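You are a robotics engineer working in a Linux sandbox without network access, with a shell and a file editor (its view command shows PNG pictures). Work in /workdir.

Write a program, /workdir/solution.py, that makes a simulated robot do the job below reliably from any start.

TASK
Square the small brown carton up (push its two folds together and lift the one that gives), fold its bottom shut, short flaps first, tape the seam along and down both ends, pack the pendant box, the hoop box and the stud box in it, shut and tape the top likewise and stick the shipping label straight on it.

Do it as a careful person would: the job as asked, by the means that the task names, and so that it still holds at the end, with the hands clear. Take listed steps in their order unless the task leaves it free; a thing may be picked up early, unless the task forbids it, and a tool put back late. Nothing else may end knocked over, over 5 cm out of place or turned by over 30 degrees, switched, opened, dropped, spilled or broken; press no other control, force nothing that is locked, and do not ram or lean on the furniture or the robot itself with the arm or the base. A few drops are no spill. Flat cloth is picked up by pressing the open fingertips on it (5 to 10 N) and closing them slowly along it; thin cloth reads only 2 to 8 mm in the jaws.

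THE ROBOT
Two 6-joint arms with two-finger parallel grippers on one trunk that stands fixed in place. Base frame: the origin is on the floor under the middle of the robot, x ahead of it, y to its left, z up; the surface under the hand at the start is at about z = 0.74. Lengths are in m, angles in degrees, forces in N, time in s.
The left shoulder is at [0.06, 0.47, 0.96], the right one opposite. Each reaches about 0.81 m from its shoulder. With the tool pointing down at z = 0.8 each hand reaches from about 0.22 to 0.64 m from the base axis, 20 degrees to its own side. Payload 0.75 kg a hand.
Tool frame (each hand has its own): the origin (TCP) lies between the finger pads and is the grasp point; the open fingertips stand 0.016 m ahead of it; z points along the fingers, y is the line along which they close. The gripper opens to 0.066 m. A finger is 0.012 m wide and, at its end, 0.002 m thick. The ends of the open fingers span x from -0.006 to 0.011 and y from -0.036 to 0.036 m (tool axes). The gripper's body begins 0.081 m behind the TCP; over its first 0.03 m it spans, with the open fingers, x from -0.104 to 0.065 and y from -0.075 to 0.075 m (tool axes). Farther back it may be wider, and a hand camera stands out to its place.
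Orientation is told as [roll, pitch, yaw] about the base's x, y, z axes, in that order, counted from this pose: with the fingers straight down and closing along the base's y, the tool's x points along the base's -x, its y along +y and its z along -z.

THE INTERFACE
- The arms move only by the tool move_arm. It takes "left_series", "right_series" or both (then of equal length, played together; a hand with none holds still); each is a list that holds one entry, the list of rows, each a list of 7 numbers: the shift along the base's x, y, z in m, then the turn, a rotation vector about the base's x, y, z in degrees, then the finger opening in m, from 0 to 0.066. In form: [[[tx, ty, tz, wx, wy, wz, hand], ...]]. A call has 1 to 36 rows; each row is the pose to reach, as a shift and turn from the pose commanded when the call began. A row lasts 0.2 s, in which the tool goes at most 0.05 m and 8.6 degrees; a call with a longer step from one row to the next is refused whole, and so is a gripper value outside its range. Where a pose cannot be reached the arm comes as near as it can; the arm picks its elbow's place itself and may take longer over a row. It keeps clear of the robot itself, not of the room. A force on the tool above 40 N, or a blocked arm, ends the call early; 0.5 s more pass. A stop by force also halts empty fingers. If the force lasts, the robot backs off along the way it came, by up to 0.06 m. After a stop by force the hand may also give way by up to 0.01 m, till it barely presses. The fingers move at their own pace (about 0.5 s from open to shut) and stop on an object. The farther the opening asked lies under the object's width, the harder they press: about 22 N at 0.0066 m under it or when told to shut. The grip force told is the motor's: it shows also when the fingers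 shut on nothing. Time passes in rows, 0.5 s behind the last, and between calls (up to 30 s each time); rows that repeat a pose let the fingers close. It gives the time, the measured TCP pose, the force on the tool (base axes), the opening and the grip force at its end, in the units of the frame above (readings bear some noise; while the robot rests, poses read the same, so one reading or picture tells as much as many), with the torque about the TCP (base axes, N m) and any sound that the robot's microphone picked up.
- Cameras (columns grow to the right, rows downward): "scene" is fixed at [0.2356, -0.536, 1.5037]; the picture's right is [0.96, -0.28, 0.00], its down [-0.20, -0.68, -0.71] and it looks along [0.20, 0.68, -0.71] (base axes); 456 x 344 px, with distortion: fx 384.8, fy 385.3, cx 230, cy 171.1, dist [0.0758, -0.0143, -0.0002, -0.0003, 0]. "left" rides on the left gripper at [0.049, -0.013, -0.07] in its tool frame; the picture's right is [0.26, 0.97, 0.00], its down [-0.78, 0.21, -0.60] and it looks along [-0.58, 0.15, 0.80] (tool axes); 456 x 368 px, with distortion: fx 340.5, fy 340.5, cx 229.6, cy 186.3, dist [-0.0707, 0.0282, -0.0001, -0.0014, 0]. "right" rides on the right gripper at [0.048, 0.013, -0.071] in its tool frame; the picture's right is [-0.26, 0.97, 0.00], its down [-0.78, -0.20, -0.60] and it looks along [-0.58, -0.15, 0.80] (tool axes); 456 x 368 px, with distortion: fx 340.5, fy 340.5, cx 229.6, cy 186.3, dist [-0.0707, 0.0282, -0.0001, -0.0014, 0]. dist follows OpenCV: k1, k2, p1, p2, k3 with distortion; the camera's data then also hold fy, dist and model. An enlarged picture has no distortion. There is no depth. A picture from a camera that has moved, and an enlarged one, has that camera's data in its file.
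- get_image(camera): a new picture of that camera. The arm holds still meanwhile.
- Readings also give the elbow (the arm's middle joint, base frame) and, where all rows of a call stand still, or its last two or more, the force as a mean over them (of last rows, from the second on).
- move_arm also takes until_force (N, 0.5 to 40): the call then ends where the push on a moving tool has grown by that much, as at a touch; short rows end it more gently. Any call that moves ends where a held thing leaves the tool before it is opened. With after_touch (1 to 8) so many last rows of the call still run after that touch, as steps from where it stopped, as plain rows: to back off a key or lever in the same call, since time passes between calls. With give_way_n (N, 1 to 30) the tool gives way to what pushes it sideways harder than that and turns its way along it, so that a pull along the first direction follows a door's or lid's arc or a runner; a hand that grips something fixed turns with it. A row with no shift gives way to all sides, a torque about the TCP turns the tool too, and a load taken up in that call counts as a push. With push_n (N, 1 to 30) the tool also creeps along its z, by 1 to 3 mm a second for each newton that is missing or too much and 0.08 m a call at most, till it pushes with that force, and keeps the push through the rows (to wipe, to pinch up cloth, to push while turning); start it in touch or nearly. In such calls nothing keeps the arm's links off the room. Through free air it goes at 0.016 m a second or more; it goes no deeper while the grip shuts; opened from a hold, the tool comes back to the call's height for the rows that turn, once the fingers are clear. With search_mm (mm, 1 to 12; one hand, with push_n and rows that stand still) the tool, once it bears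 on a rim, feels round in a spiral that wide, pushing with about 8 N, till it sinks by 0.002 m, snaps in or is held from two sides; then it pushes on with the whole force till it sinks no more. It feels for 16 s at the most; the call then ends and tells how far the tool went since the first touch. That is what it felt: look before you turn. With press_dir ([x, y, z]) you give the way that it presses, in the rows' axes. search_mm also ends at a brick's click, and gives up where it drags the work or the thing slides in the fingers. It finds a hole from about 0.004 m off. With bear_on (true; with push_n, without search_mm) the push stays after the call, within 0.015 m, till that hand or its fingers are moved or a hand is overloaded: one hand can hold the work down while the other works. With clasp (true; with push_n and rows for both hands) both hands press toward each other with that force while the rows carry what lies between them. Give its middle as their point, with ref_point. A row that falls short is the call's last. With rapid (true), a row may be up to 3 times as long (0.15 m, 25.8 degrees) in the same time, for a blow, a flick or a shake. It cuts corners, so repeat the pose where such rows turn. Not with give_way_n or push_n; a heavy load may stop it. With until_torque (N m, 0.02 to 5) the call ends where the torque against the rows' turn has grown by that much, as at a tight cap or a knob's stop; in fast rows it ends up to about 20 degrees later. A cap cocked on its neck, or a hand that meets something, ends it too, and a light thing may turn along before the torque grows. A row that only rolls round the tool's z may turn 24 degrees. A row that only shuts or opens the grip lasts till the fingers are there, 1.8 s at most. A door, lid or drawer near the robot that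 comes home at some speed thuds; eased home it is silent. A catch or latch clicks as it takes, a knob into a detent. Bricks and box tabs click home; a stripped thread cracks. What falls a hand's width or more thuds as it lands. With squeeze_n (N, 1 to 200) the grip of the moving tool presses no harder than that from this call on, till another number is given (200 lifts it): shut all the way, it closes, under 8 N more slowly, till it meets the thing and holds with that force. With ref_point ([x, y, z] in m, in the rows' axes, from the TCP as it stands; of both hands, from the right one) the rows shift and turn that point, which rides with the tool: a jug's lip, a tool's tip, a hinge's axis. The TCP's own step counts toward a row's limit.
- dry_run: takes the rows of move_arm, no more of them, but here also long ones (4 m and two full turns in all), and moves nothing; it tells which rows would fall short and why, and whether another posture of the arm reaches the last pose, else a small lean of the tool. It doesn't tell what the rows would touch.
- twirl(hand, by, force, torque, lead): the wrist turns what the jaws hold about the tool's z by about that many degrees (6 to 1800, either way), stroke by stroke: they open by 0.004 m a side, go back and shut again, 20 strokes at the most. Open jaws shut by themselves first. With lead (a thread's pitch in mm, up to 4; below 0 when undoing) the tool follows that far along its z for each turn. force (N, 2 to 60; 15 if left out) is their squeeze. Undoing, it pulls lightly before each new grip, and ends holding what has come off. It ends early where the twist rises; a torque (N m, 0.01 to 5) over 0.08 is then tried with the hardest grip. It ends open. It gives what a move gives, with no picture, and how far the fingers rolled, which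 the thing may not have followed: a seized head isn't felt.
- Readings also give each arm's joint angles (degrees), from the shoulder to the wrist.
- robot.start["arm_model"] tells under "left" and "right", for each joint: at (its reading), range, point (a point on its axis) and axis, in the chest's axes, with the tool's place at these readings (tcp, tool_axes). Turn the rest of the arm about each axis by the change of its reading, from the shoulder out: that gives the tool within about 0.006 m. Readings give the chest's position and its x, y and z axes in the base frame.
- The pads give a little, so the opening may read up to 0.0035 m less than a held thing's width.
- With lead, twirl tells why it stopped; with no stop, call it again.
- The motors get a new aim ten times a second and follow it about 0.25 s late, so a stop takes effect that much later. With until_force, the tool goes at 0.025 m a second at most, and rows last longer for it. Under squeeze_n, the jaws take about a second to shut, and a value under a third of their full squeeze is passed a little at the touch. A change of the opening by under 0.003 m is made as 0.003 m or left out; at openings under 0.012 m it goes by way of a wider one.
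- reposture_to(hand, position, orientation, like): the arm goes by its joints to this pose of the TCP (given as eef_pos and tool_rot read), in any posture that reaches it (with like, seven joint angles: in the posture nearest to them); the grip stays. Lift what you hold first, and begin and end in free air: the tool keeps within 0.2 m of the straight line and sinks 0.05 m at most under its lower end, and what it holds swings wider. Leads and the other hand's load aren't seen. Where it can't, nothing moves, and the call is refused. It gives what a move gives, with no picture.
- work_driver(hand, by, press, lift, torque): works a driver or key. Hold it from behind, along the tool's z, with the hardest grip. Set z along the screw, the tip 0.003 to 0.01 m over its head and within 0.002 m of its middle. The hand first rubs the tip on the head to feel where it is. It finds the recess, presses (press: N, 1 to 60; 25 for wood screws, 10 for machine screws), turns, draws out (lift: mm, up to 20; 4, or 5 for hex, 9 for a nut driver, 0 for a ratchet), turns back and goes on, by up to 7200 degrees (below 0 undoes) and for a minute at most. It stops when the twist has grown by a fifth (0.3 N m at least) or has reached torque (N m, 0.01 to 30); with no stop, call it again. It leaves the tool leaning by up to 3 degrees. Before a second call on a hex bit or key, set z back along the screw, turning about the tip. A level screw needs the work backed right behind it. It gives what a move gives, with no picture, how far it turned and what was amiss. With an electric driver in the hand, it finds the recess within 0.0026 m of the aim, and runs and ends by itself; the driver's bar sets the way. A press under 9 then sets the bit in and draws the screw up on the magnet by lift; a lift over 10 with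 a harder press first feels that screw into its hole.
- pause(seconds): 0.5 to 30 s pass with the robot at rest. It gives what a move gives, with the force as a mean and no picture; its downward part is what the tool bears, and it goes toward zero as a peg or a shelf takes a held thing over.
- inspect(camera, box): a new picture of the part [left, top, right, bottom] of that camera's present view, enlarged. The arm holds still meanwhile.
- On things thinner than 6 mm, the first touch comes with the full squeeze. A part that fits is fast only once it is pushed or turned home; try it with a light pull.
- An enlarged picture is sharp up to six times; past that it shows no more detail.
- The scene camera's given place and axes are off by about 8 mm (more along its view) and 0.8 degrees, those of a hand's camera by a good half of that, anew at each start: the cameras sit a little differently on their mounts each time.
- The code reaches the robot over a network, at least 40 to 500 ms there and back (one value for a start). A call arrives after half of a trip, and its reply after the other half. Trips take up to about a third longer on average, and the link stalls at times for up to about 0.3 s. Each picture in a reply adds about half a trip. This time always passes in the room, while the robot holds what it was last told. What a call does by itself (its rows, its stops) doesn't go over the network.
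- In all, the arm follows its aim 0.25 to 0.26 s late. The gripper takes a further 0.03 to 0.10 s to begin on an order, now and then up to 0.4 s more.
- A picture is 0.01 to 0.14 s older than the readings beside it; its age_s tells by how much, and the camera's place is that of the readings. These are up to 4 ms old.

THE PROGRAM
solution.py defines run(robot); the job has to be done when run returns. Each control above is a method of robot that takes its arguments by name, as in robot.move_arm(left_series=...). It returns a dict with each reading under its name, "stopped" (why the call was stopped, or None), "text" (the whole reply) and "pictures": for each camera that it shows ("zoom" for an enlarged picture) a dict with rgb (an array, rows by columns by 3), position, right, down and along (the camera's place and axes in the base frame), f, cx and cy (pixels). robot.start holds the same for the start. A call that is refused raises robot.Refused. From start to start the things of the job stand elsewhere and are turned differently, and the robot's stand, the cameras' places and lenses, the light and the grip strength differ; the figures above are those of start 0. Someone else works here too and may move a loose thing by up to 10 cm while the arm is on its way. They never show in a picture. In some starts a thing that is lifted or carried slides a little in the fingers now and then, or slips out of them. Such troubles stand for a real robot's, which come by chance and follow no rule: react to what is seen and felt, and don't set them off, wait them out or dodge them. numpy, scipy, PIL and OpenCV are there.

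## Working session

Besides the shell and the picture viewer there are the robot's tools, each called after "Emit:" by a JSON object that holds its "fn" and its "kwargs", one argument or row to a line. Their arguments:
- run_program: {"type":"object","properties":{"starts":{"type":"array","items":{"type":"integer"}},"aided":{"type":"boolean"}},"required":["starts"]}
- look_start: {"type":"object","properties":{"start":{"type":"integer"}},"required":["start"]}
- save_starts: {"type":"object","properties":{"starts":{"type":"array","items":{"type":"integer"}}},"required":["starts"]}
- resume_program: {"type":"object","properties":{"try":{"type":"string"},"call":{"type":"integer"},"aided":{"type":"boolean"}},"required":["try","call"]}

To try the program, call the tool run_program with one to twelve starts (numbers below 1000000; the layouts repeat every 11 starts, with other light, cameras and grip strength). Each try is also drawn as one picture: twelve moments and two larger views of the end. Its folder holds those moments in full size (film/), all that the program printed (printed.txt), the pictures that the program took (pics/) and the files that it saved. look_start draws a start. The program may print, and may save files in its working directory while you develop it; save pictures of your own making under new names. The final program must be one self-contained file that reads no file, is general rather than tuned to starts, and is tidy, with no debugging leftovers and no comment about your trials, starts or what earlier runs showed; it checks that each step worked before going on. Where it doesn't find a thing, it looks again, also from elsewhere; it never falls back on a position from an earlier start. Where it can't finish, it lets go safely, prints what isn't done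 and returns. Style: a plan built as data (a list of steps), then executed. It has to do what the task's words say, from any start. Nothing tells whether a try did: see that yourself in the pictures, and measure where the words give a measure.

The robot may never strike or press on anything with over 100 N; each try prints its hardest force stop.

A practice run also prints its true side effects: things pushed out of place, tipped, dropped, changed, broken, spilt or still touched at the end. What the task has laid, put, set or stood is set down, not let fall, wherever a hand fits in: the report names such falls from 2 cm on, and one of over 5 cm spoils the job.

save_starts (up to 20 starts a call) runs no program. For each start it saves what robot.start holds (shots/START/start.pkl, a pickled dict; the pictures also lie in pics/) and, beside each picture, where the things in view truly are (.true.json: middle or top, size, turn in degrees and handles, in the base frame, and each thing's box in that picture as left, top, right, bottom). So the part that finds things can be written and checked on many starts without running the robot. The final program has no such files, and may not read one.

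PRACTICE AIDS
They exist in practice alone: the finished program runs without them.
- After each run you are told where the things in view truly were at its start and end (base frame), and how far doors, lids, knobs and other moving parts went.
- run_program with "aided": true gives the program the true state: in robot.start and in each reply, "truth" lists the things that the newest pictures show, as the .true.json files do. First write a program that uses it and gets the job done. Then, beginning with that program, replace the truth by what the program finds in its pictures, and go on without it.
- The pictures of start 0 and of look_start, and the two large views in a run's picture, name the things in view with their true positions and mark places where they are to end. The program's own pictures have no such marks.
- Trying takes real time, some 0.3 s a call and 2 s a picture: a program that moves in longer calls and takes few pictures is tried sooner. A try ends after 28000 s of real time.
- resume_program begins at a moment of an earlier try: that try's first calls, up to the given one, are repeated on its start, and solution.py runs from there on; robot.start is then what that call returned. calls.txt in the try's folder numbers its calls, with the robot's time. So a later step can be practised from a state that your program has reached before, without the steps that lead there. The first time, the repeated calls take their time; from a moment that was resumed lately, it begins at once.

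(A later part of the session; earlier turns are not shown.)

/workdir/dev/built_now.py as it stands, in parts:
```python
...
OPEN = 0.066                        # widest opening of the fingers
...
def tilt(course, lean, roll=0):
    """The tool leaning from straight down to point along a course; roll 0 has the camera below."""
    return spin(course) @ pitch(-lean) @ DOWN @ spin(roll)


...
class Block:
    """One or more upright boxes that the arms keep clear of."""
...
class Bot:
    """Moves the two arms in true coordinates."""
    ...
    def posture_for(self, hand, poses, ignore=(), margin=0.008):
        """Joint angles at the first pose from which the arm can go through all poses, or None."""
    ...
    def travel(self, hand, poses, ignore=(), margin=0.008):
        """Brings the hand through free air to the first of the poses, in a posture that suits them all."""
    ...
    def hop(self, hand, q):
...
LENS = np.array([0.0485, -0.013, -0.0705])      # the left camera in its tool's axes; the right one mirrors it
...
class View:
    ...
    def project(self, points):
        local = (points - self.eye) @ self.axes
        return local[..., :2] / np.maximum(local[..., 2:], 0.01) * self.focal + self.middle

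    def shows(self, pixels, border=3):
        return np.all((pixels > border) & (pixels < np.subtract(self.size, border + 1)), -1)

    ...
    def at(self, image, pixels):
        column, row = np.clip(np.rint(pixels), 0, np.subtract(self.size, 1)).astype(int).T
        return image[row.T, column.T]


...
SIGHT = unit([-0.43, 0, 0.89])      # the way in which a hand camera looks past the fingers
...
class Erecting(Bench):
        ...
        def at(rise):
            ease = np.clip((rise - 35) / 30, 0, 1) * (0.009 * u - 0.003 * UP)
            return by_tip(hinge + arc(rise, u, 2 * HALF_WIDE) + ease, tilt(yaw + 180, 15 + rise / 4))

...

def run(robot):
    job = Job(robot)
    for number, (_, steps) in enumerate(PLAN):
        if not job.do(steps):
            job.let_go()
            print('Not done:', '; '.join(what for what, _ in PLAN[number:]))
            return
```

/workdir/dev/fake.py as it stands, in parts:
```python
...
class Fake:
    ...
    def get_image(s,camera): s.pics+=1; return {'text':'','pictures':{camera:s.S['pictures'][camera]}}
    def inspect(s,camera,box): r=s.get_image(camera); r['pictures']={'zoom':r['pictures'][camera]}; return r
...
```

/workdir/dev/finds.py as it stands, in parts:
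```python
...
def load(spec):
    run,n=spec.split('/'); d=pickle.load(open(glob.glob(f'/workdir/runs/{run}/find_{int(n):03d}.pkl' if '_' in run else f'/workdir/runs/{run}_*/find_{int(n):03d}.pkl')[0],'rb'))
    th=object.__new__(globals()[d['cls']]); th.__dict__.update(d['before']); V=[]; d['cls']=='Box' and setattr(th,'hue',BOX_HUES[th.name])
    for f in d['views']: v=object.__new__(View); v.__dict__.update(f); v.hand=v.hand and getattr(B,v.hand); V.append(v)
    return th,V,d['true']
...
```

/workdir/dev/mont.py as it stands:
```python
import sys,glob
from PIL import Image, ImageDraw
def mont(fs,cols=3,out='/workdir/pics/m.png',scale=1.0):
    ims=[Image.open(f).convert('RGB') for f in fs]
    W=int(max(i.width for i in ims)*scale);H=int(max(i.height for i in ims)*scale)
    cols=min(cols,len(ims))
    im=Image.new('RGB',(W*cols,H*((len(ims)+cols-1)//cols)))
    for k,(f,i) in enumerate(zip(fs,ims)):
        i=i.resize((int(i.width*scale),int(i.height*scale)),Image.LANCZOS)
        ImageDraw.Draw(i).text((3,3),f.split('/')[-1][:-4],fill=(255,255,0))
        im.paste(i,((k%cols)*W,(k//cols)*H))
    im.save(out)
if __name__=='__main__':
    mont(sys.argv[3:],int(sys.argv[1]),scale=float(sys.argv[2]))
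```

View /workdir/pics/m.png

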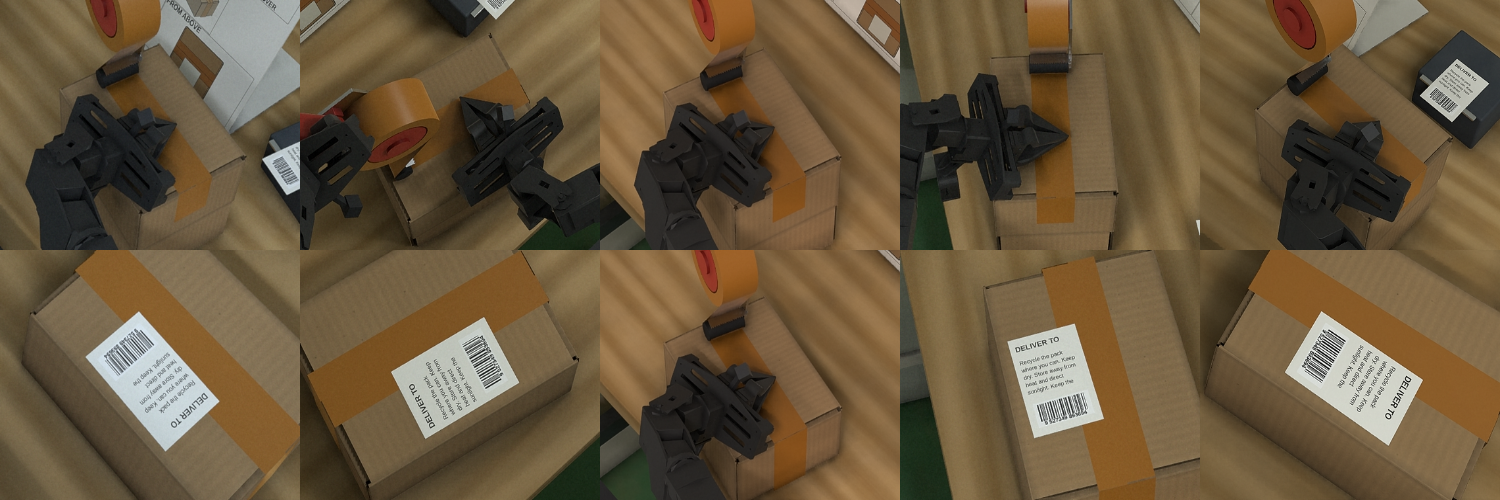

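View /workdir/runs/110_start1003/film/11_1240s.png

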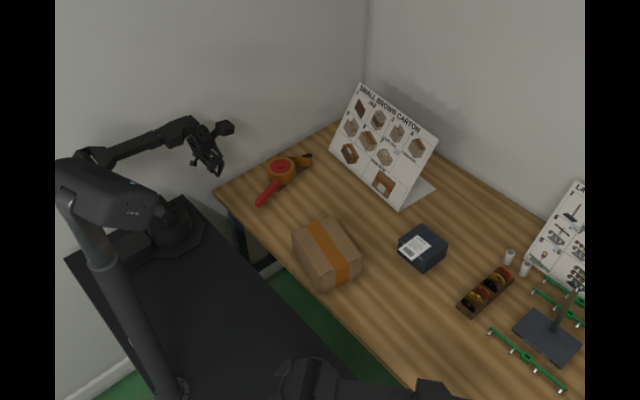

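```bash
cd /workdir; ls pics | head -50; python3 - <<'E'
s=open('/workdir/dev/built_now.py').read()
s=s[:s.index('def run(robot):')]
s+='''
def run(robot):
    robot.start.setdefault('pictures', {})
    bot = Bot(robot)
    p = robot.get_image(camera='scene')['pictures']['scene']
    for c in ([0.72, 0.33, 0.93], [0.70, 0.33, 0.85], [0.72, 0.23, 0.9]):
        d = c - p['position']; z = d @ p['along']; u, v = p['cx'] + p['f'] * (d @ p['right']) / z, p['cy'] + p['f'] * (d @ p['down']) / z; h = p['f'] * .11 / z
        robot.inspect(camera='scene', box=[max(0,int(u - h * 1.2)), max(0,int(v - h)), min(455,int(u + h * 1.2)), int(v + h)])
'''
open('/workdir/dev/leaf.py','w').write(s)
E
grep -l . runs/06[3-5]*/pics/*zoom.json | head -20
```

```text
m.png
m1.pnggrep: runs/06[3-5]*/pics/*zoom.json: No such file or directory
```

```bash
cd /workdir; cat > solution.py <<'E'
import numpy as np
def run(robot):
    p = robot.get_image(camera='scene')['pictures']['scene']
    for c in ([0.76, 0.33, 0.90],):
        d = np.array(c) - p['position']; z = d @ p['along']; u, v = p['cx'] + p['f'] * (d @ p['right']) / z, p['cy'] + p['f'] * (d @ p['down']) / z; h = p['f'] * .1 / z
        print(u,v,h)
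        for du,dv in ((0,0),(-30,0),(0,-25),(-30,-25)):
            robot.inspect(camera='scene', box=[max(0,int(u+du - h * 1.2)), max(0,int(v+dv - h)), min(455,int(u+du + h * 1.2)), int(v+dv + h)])
E
python3 - <<'E'
import json,glob
for s in range(11):
    try: j=json.load(open(glob.glob(f'/workdir/shots/{s}/pics/*scene.json')[0])); print(s,j['position'])
    except Exception as e: print(s,e)
E
```

```text
0 [0.2356, -0.536, 1.5037]
1 [-0.0402, -0.303, 1.6457]
2 [-0.0284, -0.3646, 1.4973]
3 [0.4577, -0.6027, 1.3877]
4 [-0.0243, 0.4415, 2.0803]
5 [-0.0696, -0.2207, 1.6116]
6 [0.2275, 0.0426, 1.8038]
7 [0.0985, -0.3564, 1.6534]
8 [0.2148, -0.0944, 1.744]
9 [-0.1244, -0.5048, 1.7946]
10 [-0.0444, -0.3472, 1.5366]
```

```bash
cd /workdir; grep -m1 leaflet runs/109_start69/log.txt; python3 - <<'E'
s=open('/workdir/dev/built_now.py').read()
s=s[:s.index('def run(robot):')]
s+='''
def run(robot):
    robot.start.setdefault('pictures', {})
    bot = Bot(robot)
    p = robot.get_image(camera='scene')['pictures']['scene']
    for c in ([0.76, 0.33, 0.90],):
        d = np.array(c) - p['position']; z = d @ p['along']; u, v = p['cx'] + p['f'] * (d @ p['right']) / z, p['cy'] + p['f'] * (d @ p['down']) / z; h = p['f'] * .15 / z
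        robot.inspect(camera='scene', box=[max(0,int(u - h * 1.2)), max(0,int(v - h)), min(455,int(u + h * 1.2)), int(v + h)])
    bot.blocks['c'] = Block((0.403, 0.117), (0.21, 0.21), 0.93)
    L = bot.left
    bot.hop(L, L.q - [0, 2, 0, 0, 0, 0])
    for lean in (50, 40, 30):
        axes = tilt(-15, lean)
        pose = np.array([0.74, 0.30, 0.88]) - axes @ (0.36 * SIGHT + LENS), axes, OPEN
        if bot.posture_for(L, [pose]) is not None:
            bot.travel(L, [pose]); robot.get_image(camera='left')
            robot.inspect(camera='left', box=[110, 90, 350, 290]); break
'''
open('/workdir/solution.py','w').write(s)
E
```

```text
edge 0.245 tip [ 0.56  -0.035] leaflet 0.69 display 0.55
```

Emit:
{"fn": "resume_program", "kwargs": {
  "try": "109_start69",
  "call": 475
}}

```text
start 69: the program ran to its end; ended at 667 s after 7 calls; force stops 0; side effects: none; picture: runs/115_start69/film.png
truly, at the start (base frame, m): pendant box middle [0.304, -0.074, 0.757], turned 21.0 degrees; small brown carton inside top [0.486, 0.291, 0.819], turned -127.0 degrees; hoop box middle [0.433, -0.074, 0.757], turned -76.0 degrees; stud box middle [0.525, -0.069, 0.757], turned 97.0 degrees; shipping label middle [0.609, -0.041, 0.815], turned -96.0 degrees; small brown carton back bottom flap middle [0.36, 0.198, 0.751], turned to 0.0 degrees (shut 90.0, open 0.0); small brown carton front bottom flap middle [0.45, 0.317, 0.742], turned to -0.0 degrees (shut 90.0, open 0.0); small brown carton left bottom flap middle [0.468, 0.335, 0.748], turned to 0.0 degrees (shut 90.0, open 0.0); small brown carton back wall middle [0.427, 0.147, 0.751], turned to 178.0 degrees (shut 90.0, open 0.0); small brown carton left wall middle [0.532, 0.287, 0.748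], turned to 2.0 degrees (shut 90.0, open 0.0); small brown carton right wall middle [0.412, 0.127, 0.744], turned to 2.0 degrees (shut 90.0, open 0.0); small brown carton back top flap middle [0.494, 0.097, 0.751], turned to 0.0 degrees (shut 90.0, open 0.0); small brown carton left top flap middle [0.596, 0.239, 0.748], turned to 0.0 degrees (shut 90.0, open 0.0); red tape gun middle [0.454, 0.504, 0.769], turned 10.0 degrees; small brown carton front top flap middle [0.584, 0.217, 0.742], turned to -0.0 degrees (shut 90.0, open 0.0); small brown carton right top flap middle [0.476, 0.079, 0.744], turned to -0.0 degrees (shut 90.0, open 0.0)
truly, at the end (base frame, m): pendant box middle [0.318, -0.6, 0.757], turned 90.0 degrees; small brown carton inside top [0.405, 0.118, 0.901], turned -101.0 degrees; stud box middle [0.321, -0.381, 0.757], turned 90.0 degrees; shipping label middle [0.609, -0.041, 0.815], turned -96.0 degrees; red tape gun middle [0.457, 0.503, 0.769], turned 16.0 degrees; small brown carton back bottom flap middle [0.443, 0.11, 0.907], turned to 90.3 degrees (shut 90.0, open 0.0); small brown carton front bottom flap middle [0.367, 0.126, 0.907], turned to 90.0 degrees (shut 90.0, open 0.0); leaflet middle [0.787, 0.371, 0.873], turned -75.0 degrees; small brown carton right bottom flap middle [0.393, 0.055, 0.903], turned to 90.0 degrees (shut 90.0, open 0.0); small brown carton right wall middle [0.386, 0.018, 0.861], turned to 89.6 degrees (shut 90.0, open 0.0); small brown carton right top flap middle [0.386, 0.018, 0.782], turned to -0.0 degrees (shut 90.0, open 0.0)
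truly, parts that move: small brown carton back bottom flap turns from 90 (shut) to 0 (open) degrees: 0 at the start, 0 to 90.3 on the way, 90.3 at the end; small brown carton front bottom flap turns from 90 (shut) to 0 (open) degrees: -0 at the start, -0 to 90 on the way, 90 at the end; small brown carton left bottom flap turns from 90 (shut) to 0 (open) degrees: 0 at the start, 0 to 0 on the way, 0 at the end; small brown carton back wall turns from 90 (shut) to 0 (open) degrees: 178 at the start, 178 to 178 on the way, 178 at the end; small brown carton left wall turns from 90 (shut) to 0 (open) degrees: 2 at the start, 2 to 2 on the way, 2 at the end; small brown carton right wall turns from 90 (shut) to 0 (open) degrees: 2 at the start, 2 to 89.6 on the way, 89.6 at the end; small brown carton back top flap turns from 90 (shut) to 0 (open) degrees: 0 at the start, 0 to 0 on the way, 0 at the end; small brown carton left top flap turns from 90 (shut) to 0 (open) degrees: 0 at the start, 0 to 0 on the way, 0 at the end
```

```bash
cd /workdir; python3 dev/mont.py 3 1.4 $(ls runs/115_start69/pics/*.png | tail -3)
```

```text
(no output)
```

View /workdir/pics/m.png

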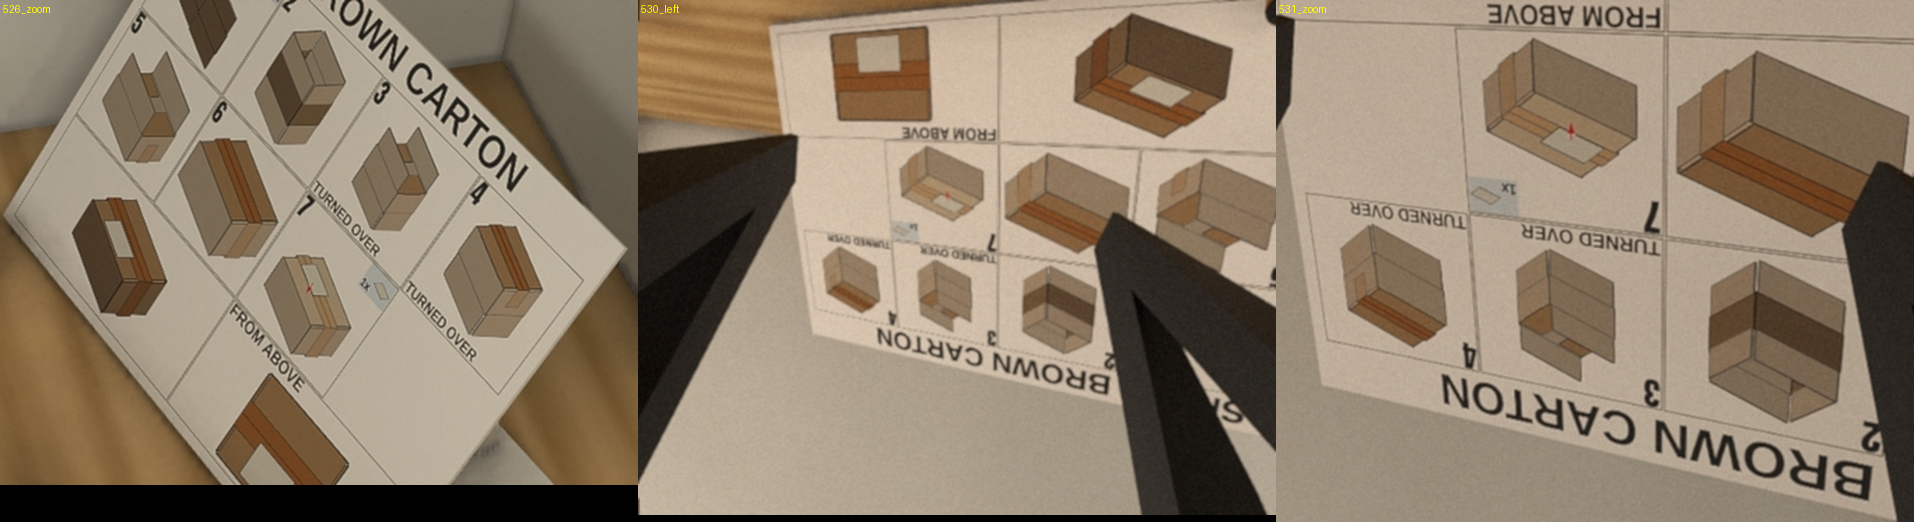

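```bash
cd /workdir; cat src/g_fold.py src/j_pack.py src/k_label.py
```

```text
# ---------------------------------------------------------------- folding the flaps

# Level fingers bear on a short flap's edge and take it along, then draw back onto its face:
# the tips' way inward and up from the hinge, and the hand's lean.
SHORT_FOLD = [(-0.02, 0.11, 88), (0.015, 0.1, 88), (0.015, 0.078, 88), (0.036, 0.072, 88), (0.054, 0.064, 88), (0.07, 0.051, 88),
              (0.081, 0.036, 86), (0.087, 0.021, 84), (0.08, 0.011, 80), (0.066, 0.002, 72), (0.05, -0.002, 60)]
# A long flap is stiff at first: how far it is folded, and the force on its edge.
LONG_FOLD = [(0, 7), (15, 8), (30, 5), (45, 3), (54, 3), (66, 2), (80, 2), (92, 2), (92, 2)]
# How the flaps rest when they are let go after each part of the folding.
FOLD_STATES = [(0, 0, 0, 0), (54, 54, 2, 0), (85, 85, 30, 0), (88, 88, 52, 0), (88, 88, 52, 34)]


def flank(point, course, lean, opening, back=0.0):
    """The pose that lays the fingers' lower side on a point, so far back from their tips."""
    axes = tilt(course, lean, 180)
    return by_tip(point + (0.006 + 0.123 * back) * axes[:, 0] + back * axes[:, 2], axes, opening)


class Folding(Bench):
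    def on_carton(self, u, n, z):
        """A point given along, across and above the middle of the carton's rim."""
        return self.carton.centre + self.carton.axes @ [u, n, z]

    def watch(self, *folds):
        """Looks how the carton has shifted under the hands, which stay where they are.
        The folds are told as they should be, followed by two bounds where they are to be read."""
        carton, views = self.carton, self.glance(self.carton)
        carton.values = np.r_[carton.values[:4], [np.ravel(fold)[0] for fold in folds]]
        carton.update(views, far=False)
        for k, fold in enumerate(folds):
            if np.ndim(fold):
                carton.read_fold(views, k, *fold[1:], 12)
        self.note(carton)

    def see_folds(self):
        """Looks, with the hands out of the way, how far the folding has got."""
        self.park()
        views = self.overview(self.carton)
        self.carton.recognise(views, FOLD_STATES)
        if not self.carton.update(views):
            self.seek(self.carton)
        self.note(self.carton)

    @property
    def short_flaps_caught(self):
        return self.carton.folds[:2].min() > 75 and self.carton.folds[2] > 22

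    @property
    def folded(self):
        return self.short_flaps_caught and self.carton.folds[3] > 18

    def at_short_flap(self, hand, inward, up, lean):
        course = self.carton.values[2] + 90 - 90 * hand.sign
        return flank(self.on_carton(hand.sign * (inward - HALF_LONG - CARD / 2), 0, up), course, lean, 0.04)

    def fold_short_flaps(self):
        """Presses both short flaps down at once, so that their pushes cancel."""
        def go():
            paths = {hand: [self.at_short_flap(hand, *stop) for stop in SHORT_FOLD] for hand in self.hands}
            for hand, path in paths.items():
                self.bot.travel(hand, path, ['carton', 'label'])
            return paths

        if self.short_flaps_caught:
            return
        paths = self.line_up(self.carton, go)
        self.bot.play({hand: path[:2] for hand, path in paths.items()}, free=True, step=0.012)
        for part in (slice(2, 8), slice(8, None)):
            self.bot.play({hand: path[part] for hand, path in paths.items()}, step=0.006, swing=3)
            self.bot.settle({hand: path[part][-1][0] for hand, path in paths.items()})

    def hold_short_flaps(self):
        """The left hand takes over both short flaps from above, which frees the right one."""
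        bot, left, right = self.bot, self.left, self.right

        def holding(fold, up=0.0, across=0.048):
            n = self.carton.axes[:, 1]
            return by_tip(self.on_carton(0.067 * (sin(fold) - 1), across, 0.067 * cos(fold) + up + 0.002), frame(0.2 * n - UP, -n), OPEN)

        if self.short_flaps_caught:
            return
        bot.go(left, self.at_short_flap(left, 0.045, 0.025, 66), self.at_short_flap(left, 0.03, 0.05, 70), step=0.012)
        bot.fly(left, self.at_short_flap(left, 0, 0.11, 70))
        self.watch(50, 90, *self.carton.folds[2:])
        path = [holding(50, 0.06, 0.03), holding(50, 0.012), *map(holding, (50, 60, 75, 95))]
        bot.travel(left, path, ['carton'])
        bot.fly(left, path[1])
        bot.settle({left: left.p})
        bot.go(left, *path[2:], step=0.005)
        bot.go(right, self.at_short_flap(right, 0.04, 0.02, 66), self.at_short_flap(right, 0, 0.05, 70), step=0.012)
        bot.fly(right, self.at_short_flap(right, -0.05, 0.09, 75))
        self.watch((93, 45, 100), (93, 45, 100), *self.carton.folds[2:])
        if self.carton.folds[:2].min() < 68:
            raise Failed('a short flap has got away from the fingers')

    def at_near_flap(self, fold, force=0.0, up=0.0, back=0.0):
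        """The right finger's flank on the edge of the near long flap."""
        edge = self.on_carton(0.04, FLAP * sin(fold) - HALF_WIDE - CARD / 2 - back, CARD + FLAP * cos(fold) + up)
        pose = flank(edge, self.carton.values[2] + 120, min(self.lean, np.interp(fold, [50, 92], [88, 64])), 0, 0.018)
        return self.right.pressing(pose, force * (0.25 * self.carton.axes[:, 1] - UP), edge)

    def fold_near_flap(self):
        """Presses the near long flap over the short ones, so that the left hand can leave them."""
        bot, left, right, near = self.bot, self.left, self.right, self.at_near_flap
        held, start = not self.short_flaps_caught, max(self.carton.folds[2], 0)

        def route(_, lean, push=0):
            self.lean = lean
            return [near(start, 0, 0.03, 0.04), near(start, 0, 0.015, 0.004), near(start, 0, 0, 0.004),
                    *[near(max(fold, start), min(force, push)) for fold, force in LONG_FOLD]]

        if self.folded:
            return
        bot.travel(right, route(*self.choose(route, [(right, lean) for lean in range(88, 67, -3)], ['carton']) or (right, 66)), ['carton'])
        path = route(right, self.lean, 10 if held else 2)
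        bot.fly(right, path[1])
        bot.go(right, *path[2:8], step=0.007)
        self.watch(92, 92, (52, 0, 75), self.carton.folds[3])
        if self.carton.folds[2] < 30:
            raise Failed('the near long flap is stuck')
        if held:
            bot.fly(left, (left.p + 0.105 * UP - 0.02 * self.carton.axes[:, 1],))
        bot.track(right, route(right, self.lean, 2)[8:], step=0.008, swing=3)
        self.watch(90, 90, 90, 0)

    def fold_far_flap(self):
        """Draws the far long flap in. Let go, the long flaps spring half way up but keep the short ones down."""
        bot, left, right, near = self.bot, self.left, self.right, self.at_near_flap

        def far(fold, off=0.007, up=0.0):
            n, radius = self.carton.axes[:, 1], np.interp(fold, [0, 40], [0.06, 0.055])
            tip = self.on_carton(-0.045, HALF_WIDE + CARD / 2, CARD + up) + arc(90 - fold, -n, radius) + arc(180 - fold, -n, off)
            return by_tip(tip, frame(0.55 * n - UP, -n), OPEN)

        if self.folded:
            return
        bot.travel(left, [far(0, 0.04, 0.04), far(0, 0.04), far(40), far(78)], ['carton'], 0.002)
        bot.fly(left, far(0, 0.04))
        bot.track(left, [far(0, 0.025), far(20, 0.012), far(40), far(60, 0.005), far(78, 0.003)], 0.008, step=0.008)
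        bot.go(left, far(70), far(50), far(35), far(35, 0.01, 0.05), step=0.015)
        bot.go(right, near(70), near(50), near(35), near(35, 0, 0.02), step=0.015)
        bot.fly(right, near(35, 0, 0.05, 0.06))
        self.see_folds()
        if not self.folded:
            raise Failed('the flaps have sprung open again')


# ---------------------------------------------------------------- packing

FLOOR = 2 * CARD        # of the carton, over the table
PACK_LEAN = 22          # the hand leans so, since its body would else land on the far flap


class Packing(Boxes, Folding):
    def in_carton(self, u, z, bank=0.0, opening=None):
        """The pose inside the carton, with the hand banked so that its body keeps to the middle."""
        n = self.carton.axes[:, 1]
        return at_height(self.on_carton(u, 0.028, 0), z), turn(-bank * n) @ tilt(heading(n), PACK_LEAN), opening

    def push_box(self, side):
        """Pushes the box beside the fingers against an end wall, by opening them."""
        bot, right, low = self.bot, self.right, LID + FLOOR + 0.003
        bot.fly(right, self.in_carton(0.018 * side, low + 0.034, 3 * side), step=0.008)
        bot.fly(right, self.in_carton(-0.02 * side, low + 0.034, -5 * side, 0.008), step=0.01)
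        bot.settle({right: right.p})
        bot.go(right, self.in_carton(-0.022 * side, low, -5 * side), step=0.006)
        bot.go(right, self.in_carton(0, low, 0, OPEN), step=0.002)
        bot.track(right, [self.in_carton(0.01 * side, low, side)] * 2, 0.005, step=0.003)
        bot.go(right, self.in_carton(0, low, 0, 0.05), step=0.005)

    def pack(self, name, side):
        """Sets a box into the carton: at its right end (1), its left end (-1) or between them (0)."""
        bot, right, box, high = self.bot, self.right, self.boxes[name], self.carton.level + FLAP + 0.062

        def route(hand, way):
            axes, grip = tilt(box.values[2] + way, PACK_LEAN), at_height(box.centre, LID) + 0.008 * toward(box.values[2] + way)
            beside, facing, _ = self.in_carton(0.2, LID + 0.02)
            return [(grip + 0.095 * UP + 0.07 * axes[:, 0], axes, OPEN), (grip, axes), (at_height(grip, LID + 0.06), axes),
                    (at_height(beside, LID + 0.06), facing), (at_height(beside, high),), self.in_carton(0.026 * side, high, 6 * side),
                    self.in_carton(0.026 * side, LID + FLOOR, 6 * side)]

        if name not in bot.blocks:
            return
        self.park(self.left)
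        self.find(self.carton)
        _, poses = self.approach(box, route, [(right, 0), (right, 180)], [*self.boxes, 'carton'])
        self.take_box(right, poses[1])
        low = right.pos[2] + FLOOR + 0.002
        if not self.holds_box(right):
            bot.grip(right, OPEN)
            raise Failed(f'the {name} is not in the hand')
        bot.fly(right, poses[2])
        right.taken = poses[:3], right.q
        bot.fly(right, *poses[3:6])
        for z in (high - 0.045, high - 0.075):
            bot.fly(right, self.in_carton(0.026 * side, z, 6 * side), step=0.012)
        bot.track(right, [self.in_carton(0.026 * side, z, 6 * side) for z in (low + 0.06, low + 0.042, low + 0.015, low)], 0.006, step=0.008)
        if not self.holds_box(right) or right.pos[2] > low + 0.012:
            raise Failed(f'the {name} does not get down into the carton')
        bot.grip(right, OPEN if side else 0.062)
        right.taken = None
        del bot.blocks[name]
        if side:
            self.push_box(side)
        bot.fly(right, self.in_carton(0, low + 0.04), step=0.008)
        bot.fly(right, self.in_carton(0, high), step=0.02)


# ---------------------------------------------------------------- the label

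BITE = 0.012            # how far the fingers take the label's free end
LABEL_ASIDE = 0.038     # of its middle from the seam, so that it lies on one flap
PEEL = [(0.008, 0.008), (0, 0.02), (-0.01, 0.04), (-0.03, 0.07)]    # the fingertips' way: inward and up


class Labelling(Carrying):
    def peel_route(self, hand, roll, swing, _):
        along, axes = self.label.axes[:, 0], tilt(self.label.values[2] + swing, 62, roll)
        return [by_tip(self.label.tip + (BITE + inward) * along + up * UP, axes, None if up or inward else 0.024)
                for inward, up in ((-0.06, 0.04), (-0.035, 0), (0, 0), *PEEL)]

    def over_label(self, hand, flap, u, up):
        """A point over the label's place, so far from its middle toward the hand that brings it."""
        return self.on_carton(-hand.sign * u, flap * LABEL_ASIDE, 1.5 * CARD + up)

    def lay_route(self, hand, roll, swing, flap, skew=0.0):
        """The label hangs from the fingers: its far end lands first, and the rest is laid down about it."""
        back = -hand.sign * toward(self.carton.values[2] - skew)
        return [by_tip(self.over_label(hand, flap, -LABEL[0] / 2, up) + arc(rise, back, LABEL[0] - BITE), tilt(heading(-back) + swing, lean, roll))
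                for up, rise, lean in ((0.04, 35, 62), (0.01, 35, 62), (0, 35, 62), (0, 26, 63), (0, 18, 65), (0, 10, 67), (0, 3, 68))]

    def press_pose(self, hand, flap, u, up):
        """The pose of the other hand."""
        return by_tip(self.over_label(hand, flap, u, up), tilt(heading(-hand.sign * self.carton.axes[:, 0]), 35, 180), 0.03)

    def label_way(self):
        """The hand, its roll and the flap with which the label can be brought to the carton as it stands."""
        def works(hand, roll, swing, flap):
            other, way = self.hands[hand is self.left], (hand, roll, swing, flap)
            routes = ((hand, self.peel_route(*way), ['label']), (hand, self.lay_route(*way), ['carton']),
                      (other, [self.press_pose(hand, flap, u, up) for u, up in ((-0.03, 0.06), (-0.03, 0), (0.035, 0))], ['carton']))
            return all(self.bot.posture_for(*route, 0.012) is not None for route in routes)

        self.note(self.carton)
        ways = [(hand, roll, swing, flap) for swing in (0, 12, -12) for hand in (self.right, self.left) for roll in (90, -90) for flap in (-1, 1)]
        return next((way for way in ways if works(*way)), None)

    def place_for_label(self):
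        """Moves the carton, if it stands where the hand must be to take the label."""
        carton, values = self.carton, self.carton.values
        if self.label_way():
            return
        places = [np.array([x, y, -90]) for x in np.arange(max(self.edge + 0.08, 0.31), 0.43, 0.03) for y in np.arange(-0.15, 0.25, 0.03)]
        for place in sorted(places, key=lambda place: norm(place[:2] - values[:2])):
            free = self.bot.blocks['label'].distance(at_height(place, TABLE) + [[0.08, y, 0] for y in (-0.1, 0, 0.1)]).min() > 0.04
            carton.values = np.r_[place, values[3:]]
            if free and self.label_way() and all(self.bot.posture_for(hand, [self.at_end(hand, rolled(place, -90), gap) for gap in (0.16, 0.1)],
                                                                      ['carton']) is not None for hand in self.hands):
                carton.values = values
                self.note(carton)
                return self.shove(place)
        raise Failed('the label and the carton cannot both be reached')

    def take_label(self):
        """Pinches the label's free end and peels it off its feeder."""
        bot, self.way = self.bot, self.label_way()
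        self.park()
        bot.grip(self.way[0], 0.024)
        hand, poses = self.approach(self.label, self.peel_route, [self.way])
        bot.fly(hand, poses[1], step=0.012)
        bot.settle({hand: hand.p})
        bot.track(hand, [(poses[1][0] / 2 + poses[2][0] / 2,), poses[2]], 0.006, step=0.006)
        bot.grip(hand, 0)
        bot.go(hand, *poses[3:], step=0.005)

    def label_skew(self, length):
        """Sees how far from straight the label lies on the carton, over that length. None if it does not show."""
        hand, _, _, flap = self.way
        laid = LaidLabel(np.r_[self.over_label(hand, flap, 0, 0)[:2], self.carton.values[2] + 90 - 90 * hand.sign], length)
        view = self.eyes.zoom(laid.centre, laid.radius)
        if view and laid.update([view], far=False):
            return wrap(laid.values[2] - self.carton.values[2], 180)

    def lay_label(self):
        """Lays the label on a flap, and again if it is not straight."""
        bot, hand, total = self.bot, self.way[0], 0
        hand.load = np.array([[0, 0, 0.05, 0.03], [0, 0, 0.08, 0.03]])
        _, poses = self.approach(self.carton, self.lay_route, [self.way], free=[self.hands[hand is self.left]])
        hand.load = NOTHING
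        for last in (False, False, True):
            bot.fly(hand, poses[1], step=0.01)
            bot.track(hand, poses[1:], 0.006, step=0.005)
            skew = self.label_skew(0.06)
            if last or skew is None or abs(skew) < 2.5:
                return
            bot.go(hand, *poses[-2:0:-1], step=0.006)
            total += skew
            poses = self.lay_route(*self.way, total)

    def stick_label(self):
        """The other hand presses the label on, which also frees it from the fingers."""
        bot, (hand, _, _, flap) = self.bot, self.way
        other = self.hands[hand is self.left]

        def press(u):
            bot.go(other, self.press_pose(hand, flap, u, 0.015), step=0.012)
            bot.go(other, other.pressing(self.press_pose(hand, flap, u, 0), -12 * UP, self.over_label(hand, flap, u, 0)), step=0.005)

        def lift():
            bot.go(other, (other.pos + 0.015 * UP, other.rot), step=0.008)

        bot.travel(other, [self.press_pose(hand, flap, u, up) for u, up in ((-0.03, 0.06), (-0.03, 0), (0.035, 0))], ['carton'])
        bot.fly(other, self.press_pose(hand, flap, -0.03, 0.02))
        press(-0.03)
        lift()
        press(0.003)
        bot.grip(hand, 0.012)
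        back = -hand.sign * self.carton.axes[:, 0]
        bot.shift(hand, 0.05 * back, step=0.004)
        bot.fly(hand, (hand.p + 0.04 * back + 0.04 * UP,))
        for u in (0.02, 0.036, -0.015, -0.038):
            lift()
            press(u)
        lift()
        bot.fly(other, (other.p + 0.05 * UP,))
        self.park()
        self.find(self.carton)
        skew = self.label_skew(LABEL[0])
        if skew is None or abs(skew) > 6:
            raise Failed('the label does not lie straight on the carton')
```

```bash
cd /workdir; python3 - <<'E'
import glob,re
for f in sorted(glob.glob('runs/1[01]*/log.txt')):
    L=open(f).read().split('\n'); out=[]; heard=''
    for l in L:
        if 'heard' in l: heard+=''.join(w[0] for w in re.findall('rip|snap',l))
        m=re.match(r' +\d+ \[(.*?)\] F \[(.*?)\] roller \[(.*?)\] err \[(.*?)\].* th (\S+)',l)
        if m:
            a=[float(x) for x in m[1].split()]; r=m[3].split()
            if len(a)==4 and abs(a[0])>.113: out.append(f"{'c' if abs(a[3])<4 else ''}{r[2]}{'@'+m[5] if a[0]<0 and a[2]<60 else ''}{heard or '.'}")
            elif len(a)==5 and a[0]==.083: out.append('|'+heard)
            elif len(a)==3 and heard: out.append(f'({r[0]},{r[2]}{heard})')
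            heard=''
        if "'end_tape'" in l and out and l.startswith('=='): print(f.split('/')[1].replace('_start','/'),*out[-22:]); out=[]
E
```

```text
108/56 c-45r -48. -3r |r (-127,-7r) c-10. -13r -45r -38@57r -36@46. -35@38s
108/56 c-38r -40. -9r |r (-131,-4r) c-9. c-8. -13r -40r -34@55r -33@43s
108/57 c-46r -51. -51. |sr (-129,-7r) c-6. c-8. -13r -45r -39@55r -37@45. -36@36s
108/57 c-42r -45. -8r |r (-128,-4r) c-10. c-12. -17r -42r -39@53r -34@43. -32@36s
108/59 c-44. -45r -2r |r (-129,1r) c-2. -1r -36r -34@56. -32@45. -31@37s
108/63 c-55. -58. -58. c-56. c-57. -61. -61. c-46. -48r -3r | (-124,-5r) c-7. -17. -46. c-18. c-18. -17r -44r -40@55. -36@46r -36@38s
108/63 c-44r -48sr -17sr |r (-124,-5r) c-14. -21r -45r -40@53. -35@43r -35@36s
109/66 c-46r -49. -9r |r (-123,-5r) c-11. c-13. -22r -51r -44@54. -41@44. -39@36s
109/66 c-43r -46. -12r |r c-11. -22. -46. c-22. c-23. -22. -45. c-24. c-20. -22r -43r -40@55r -34@46. -33@39s
109/69 c-39r -42r 6rr |r c-9. -17r -49r -42@53. -38@42rs
109/69 c-40r -45. -8r |r (-131,-9r) c-16. c-14. -22r -46r -40@53srsr -35@43. -33@35s
109/71 c-42. -46. -1. c-44. -47. -1. c-46. c-46. -49r -9r |r (-124,-4r) c-11r -13. -44r -39@54r -37@44. -35@37s
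109/71 c-43r -45. -14r |r (-123,-10r) c-17r -24r -48rsr -43@53sr -40@42rs
109/72 c-43r -47. 1rr | (-128,-2r) c-6. -20r -49r -43@53. -38@44r -37@36s
109/72 c-40r -44r -10r |r (-128,-5r) c-12r -22r -43r -40@53. -36@43rs
109/75 c-46. -49. 0. c-48. c-48. -52. -7. c-49. c-49. -54. -8. c-45r -48. -2r |r (-126,-5r) c-13r -15. -46r -43@53. -40@43. -39@35s
109/76 c-44r -48. 0r |r (-126,-6r) c-12. -21r -49r -44@54. -41@43. -39@36s
109/76 c-38r -42r -1r |r (-130,-5r) c-11. c-11. -20r -47r -39@53srsrr -34@42. -33@35s
111/1002 c-47r -49. -3r |r (-128,-8r) c-12. -19r -49r -42@55. -39@44r -38@36s
111/1002 c-39r -42r -9r |r (-131,-7r) c-10. c-12. -19r -45r -39@53r -32@43. -31@36s
111/1003 c-42r -47. -7r |r (-129,-1r) c-6. -11r -44r -37@55r -35@44. -32@37s
111/1003 c-40. c-41. -43r -8r |r (-130,-5r) c-10. -19r -42r -38@54. -34@44s
```

```bash
cd /workdir; cat dev/finds.py; sed -n 60,72p src/b_sight.py; cat src/c_fit.py | sed -n 95,151p
```

```text
"""finds.py run/number ... : redoes a find and draws it"""
FAKE=True
exec(open('/workdir/dev/aid.py').read())
class R_: pass
r=R_(); r.start=pickle.load(open('/workdir/shots/7/start.pkl','rb')); B=Bot(r)
def load(spec):
    run,n=spec.split('/'); d=pickle.load(open(glob.glob(f'/workdir/runs/{run}/find_{int(n):03d}.pkl' if '_' in run else f'/workdir/runs/{run}_*/find_{int(n):03d}.pkl')[0],'rb'))
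    th=object.__new__(globals()[d['cls']]); th.__dict__.update(d['before']); V=[]; d['cls']=='Box' and setattr(th,'hue',BOX_HUES[th.name])
    for f in d['views']: v=object.__new__(View); v.__dict__.update(f); v.hand=v.hand and getattr(B,v.hand); V.append(v)
    return th,V,d['true']
def draw(v,solids,masked=True,scale=1.0):
    im=cv2.resize(v.rgb,None,fx=scale,fy=scale,interpolation=cv2.INTER_CUBIC)
    if masked: im[cv2.resize(v.arms.astype(np.uint8),None,fx=scale,fy=scale)>0,2]=130
    e,px,ac,off,pl=trace(v,solids,0.0015,masked)
    for p,s in zip(px,pl): cv2.circle(im,tuple(int(round(16*k)) for k in (p+.5)*scale-.5),20,(0,255,0) if s>.5 else (255,0,255),-1,cv2.LINE_AA,4)
    return im
def sheet(ims,cols):
    H=max(i.shape[0] for i in ims); W=max(i.shape[1] for i in ims); cols=min(cols,len(ims)); out=np.zeros((H*-(-len(ims)//cols),W*cols,3),np.uint8)
    for k,i in enumerate(ims): out[k//cols*H:k//cols*H+i.shape[0],k%cols*W:k%cols*W+i.shape[1]]=i
    cv2.imwrite('/workdir/pics/m.png',out[...,::-1])
if __name__=='__main__':
    ims=[]
    for spec in sys.argv[1:]:
        th,V,tv=load(spec); t=time.time(); ok=th.update(V); tv=None if tv is None else np.where(np.isnan(tv),th.values,tv)
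        print(spec,th.name,ok,'q%.2f'%th.quality,th.values,*(() if tv is None else ('err',np.round(np.r_[(th.values-tv)[:2]*1000,wrap((th.values-tv)[2:])]),'true scores',[round(float(th.score([v],tv)),2) for v in V])),'%.1fs'%(time.time()-t))
        ims+=[draw(v,th.shape(th.values),True) for v in V]
    sheet(ims[:12],4)
    def tones(self):
        """Lightness, redness and yellowness, as logarithms so that the light's strength drops out."""
        r, g, b = np.log(cv2.GaussianBlur(self.rgb.astype(np.float32), (0, 0), 0.9) + 10).transpose(2, 0, 1)
        return np.dstack([(r + g + b) / 3, r - g, g - b])

    def slopes(self):
        """The change of the tones along columns and rows, in units of a plain edge."""
        slopes = np.stack([cv2.Sobel(self.tones * np.float32([1, 2, 1.3]), cv2.CV_32F, 1 - k, k) / 8 for k in (0, 1)], 2)
        return slopes / max(0.018, 2.5 * np.median(np.sqrt((slopes ** 2).sum((2, 3)))))

    def hues(self):
    offsets = np.maximum(reach / size, 1.5)[:, None] * steps
    probes = (pixels[:, None] + offsets[..., None] * across[:, None]).astype(np.float32)
    slopes = np.stack([cv2.remap(view.slopes[:, :, k], probes, None, cv2.INTER_LINEAR) for k in (0, 1)], 2)
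    strength = contrast(slopes, across[:, None]) * ~(masked & view.at(view.arms, probes))
    peak = (strength >= np.roll(strength, 1, 1)) & (strength > np.roll(strength, -1, 1)) & (abs(steps) < 1)
    plain = np.tanh(strength.clip(0)) * peak
    best = np.arange(len(points)), (plain * (1 - 0.6 * steps ** 2)).argmax(1)
    return edges, pixels, across, offsets[best] * size, plain[best]


def fit(views, shape, values, spread, masked=True, reaches=(0.008, 0.006, 0.004, 0.003, 0.002, 0.002)):
    """Draws the shape's edges onto those of the pictures. The values keep within about their spread of the first."""
    first = values = np.array(values, float)
    free = np.diag(spread)[np.flatnonzero(spread)]
    for reach in reaches:
        solids, moved = shape(values), np.array([corners_of(shape(values + step / 100)) for step in free])
        matrix, pull = np.eye(len(free)), free @ (first - values) / (free ** 2).sum(1)
        for view in views:
            edges, pixels, across, off, plain = trace(view, solids, reach, masked)
            size = view.pixel_size(edges.points(corners_of(solids)))
            slope = np.array([((view.project(edges.points(c)) - pixels) * across).sum(1) * size * 100 for c in moved])
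            weight = plain ** 2 / (1 + (2.5 * off / reach) ** 2) / 0.003 ** 2
            matrix, pull = matrix + slope * weight @ slope.T, pull + slope * weight @ off
        values = values + np.linalg.solve(matrix, pull) @ free
    return values


def agreement(views, solids, masked=True, only=None, reach=0.0015):
    """The share of the solids' visible edges that the pictures show."""
    plain = np.concatenate([trace(view, solids, reach, masked, only)[4] for view in views])
    return plain.sum() / (len(plain) + 5)


def sweep(views, shape, values, reach, turns, step, masked=True, count=3):
    """Tries a shape, whose first values are x, y and yaw, all over a patch of the table. Gives the best places."""
    line = np.arange(-reach, reach + 1e-6, step)
    shifts = np.array([(x, y, 0) for x in line for y in line], np.float32)
    scores = np.zeros((len(turns), len(shifts)))
    for view in views:
        width = 2 * int(0.6 * step / view.pixel_size(at_height(values, TABLE)) + 0.5) + 1
        maps = np.array([cv2.dilate(np.tanh(contrast(view.slopes, toward(a)[:2]).clip(0) / 1.5) * ~(masked & view.arms),
                                    np.ones((width, width))) for a in range(0, 180, 15)])
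        maps = maps - 0.8 * np.array([cv2.blur(m, (5 * width, 5 * width)) for m in maps])
        maps[:, [0, -1]] = maps[:, :, [0, -1]] = 0
        for k, angle in enumerate(turns):
            solids = shape(np.r_[values[:2], values[2] + angle, values[3:]])
            corners, edges = corners_of(solids), Edges(solids, view.eye, 2.5 * step)
            kind = np.rint(heading(edges.across(view, corners).T) / 15).astype(int) % 12
            pixels = view.project(edges.points(corners) + shifts[:, None])
            column, row = np.clip(np.rint(pixels), 0, np.subtract(view.size, 1)).astype(int).transpose(2, 0, 1)
            scores[k] += maps[kind, row, column].sum(1) / np.sqrt(len(kind))
    found = []
    for _ in range(count):
        k, j = np.unravel_index(scores.argmax(), scores.shape)
        found.append(np.r_[values[:2] + shifts[j, :2], values[2] + turns[k], values[3:]])
        scores[np.ix_(abs(wrap(np.subtract(turns, turns[k]))) < 7, norm(shifts - shifts[j]) < 2.5 * step)] = -np.inf
    return found
```

```bash
cd /workdir; cat > dev/t_tape.py <<'E'
exec(open('/workdir/dev/finds.py').read().split("if __name__")[0])
for f in sorted(glob.glob('/workdir/runs/1[01]*/log.txt')):
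    run=f.split('/')[3]; L=open(f).read()
    for m in re.finditer(r"'lay_gun',\) done.*\n(?:.*\n)*?  f(\d+) carton",L):
        try: th,V,tv=load(f'{run}/{m[1]}')
        except Exception as e: continue
        d=pickle.load(open(glob.glob(f'/workdir/runs/{run}/find_{int(m[1]):03d}.pkl')[0],'rb')); th.values=d['found']; v=V[0]
        def tone(u,n):
            p=v.project(th.centre+np.c_[u,0*u+n,0*u+0.006]@th.axes.T); return v.at(v.tones,p), v.shows(p)&~v.at(v.arms,p)
        u=np.linspace(-.09,.09,10)
        card=np.median(np.vstack([t[s] for t,s in (tone(u,.05),tone(u,-.05))]),0)
        (a,sa),(b,sb)=tone(u,.012),tone(u,-.012)
        print(run[2:],'LT'[1-th.legs],*['%3d/%3d'%tuple(100*(x-card)[1:]) if s else '   -   ' for x,s in zip(a,sa)])
E
python3 dev/t_tape.py
```

```text
8_start56 L  18/ 37  19/ 38  19/ 38  18/ 38  20/ 38  18/ 36  18/ 35  18/ 37  19/ 37  19/ 35
8_start56 T    -       -       -       -       -       -       -       -       -       -   
8_start57 L  19/ 40  20/ 37  19/ 40  19/ 41  19/ 40  20/ 38  20/ 44  20/ 40  19/ 44   0/  1
8_start57 T    -       -       -       -       -       -       -       -       -       -   
8_start59 L  18/ 34  18/ 33  18/ 35  19/ 35  18/ 35  18/ 36  18/ 35  18/ 36  19/ 37  18/ 35
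8_start63 L  21/ 42  20/ 44   1/  0   1/  0   0/  0   1/  0   0/  0   0/  0   0/  0   0/  0
8_start63 T  19/ 46  20/ 44  20/ 45  20/ 42  20/ 43  20/ 42  20/ 41  19/ 40  18/ 37  18/ 35
9_start66 L  17/ 32  18/ 34  18/ 35  17/ 35  18/ 37  18/ 36  19/ 39  19/ 37  18/ 39  19/ 41
9_start66 T    -       -       -       -       -     17/ 33  16/ 31  19/ 35    -     19/ 37
9_start69 L  19/ 38  19/ 38  19/ 37   1/  1   0/  0   1/  0   1/  0   0/  0   9/ 13  19/ 41
9_start69 T  19/ 39  19/ 38  19/ 39  18/ 40  19/ 39  19/ 39  19/ 40  19/ 39  19/ 39  18/ 42
9_start71 L  19/ 35  19/ 38  19/ 37  19/ 33  18/ 37  18/ 36  18/ 35  20/ 36  18/ 34  19/ 35
9_start71 T  18/ 35  15/ 30 -17/-24    -       -    -19/-28    -       -       -       -   
9_start72 L  18/ 38  20/ 37  18/ 35  19/ 37  18/ 37  18/ 38  20/ 40  20/ 43  19/ 43  18/ 41
9_start72 T    -       -       -       -       -       -       -       -       -       -   
9_start75 L  19/ 38  19/ 39  19/ 40  20/ 38  19/ 39  20/ 39  20/ 40  19/ 42  20/ 42  19/ 41
9_start76 L  18/ 40  19/ 40  20/ 41  20/ 41  20/ 42  21/ 41  20/ 40  19/ 42  20/ 42  20/ 42
9_start76 T  19/ 41  20/ 41  19/ 41  20/ 42  19/ 42  19/ 41  20/ 42  19/ 43  19/ 43  20/ 42
1_start1002 L  19/ 41  19/ 41  19/ 40  19/ 39  18/ 36  18/ 34  19/ 34  19/ 36  19/ 36  17/ 35
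1_start1002 T  20/ 37  18/ 32    -       -       -       -       -       -       -       -   
1_start1003 L  19/ 41  20/ 41  20/ 40  20/ 41  19/ 41  19/ 42  20/ 41  20/ 41  21/ 42  20/ 42
1_start1003 T    -       -       -       -       -       -       -       -       -       -   
```

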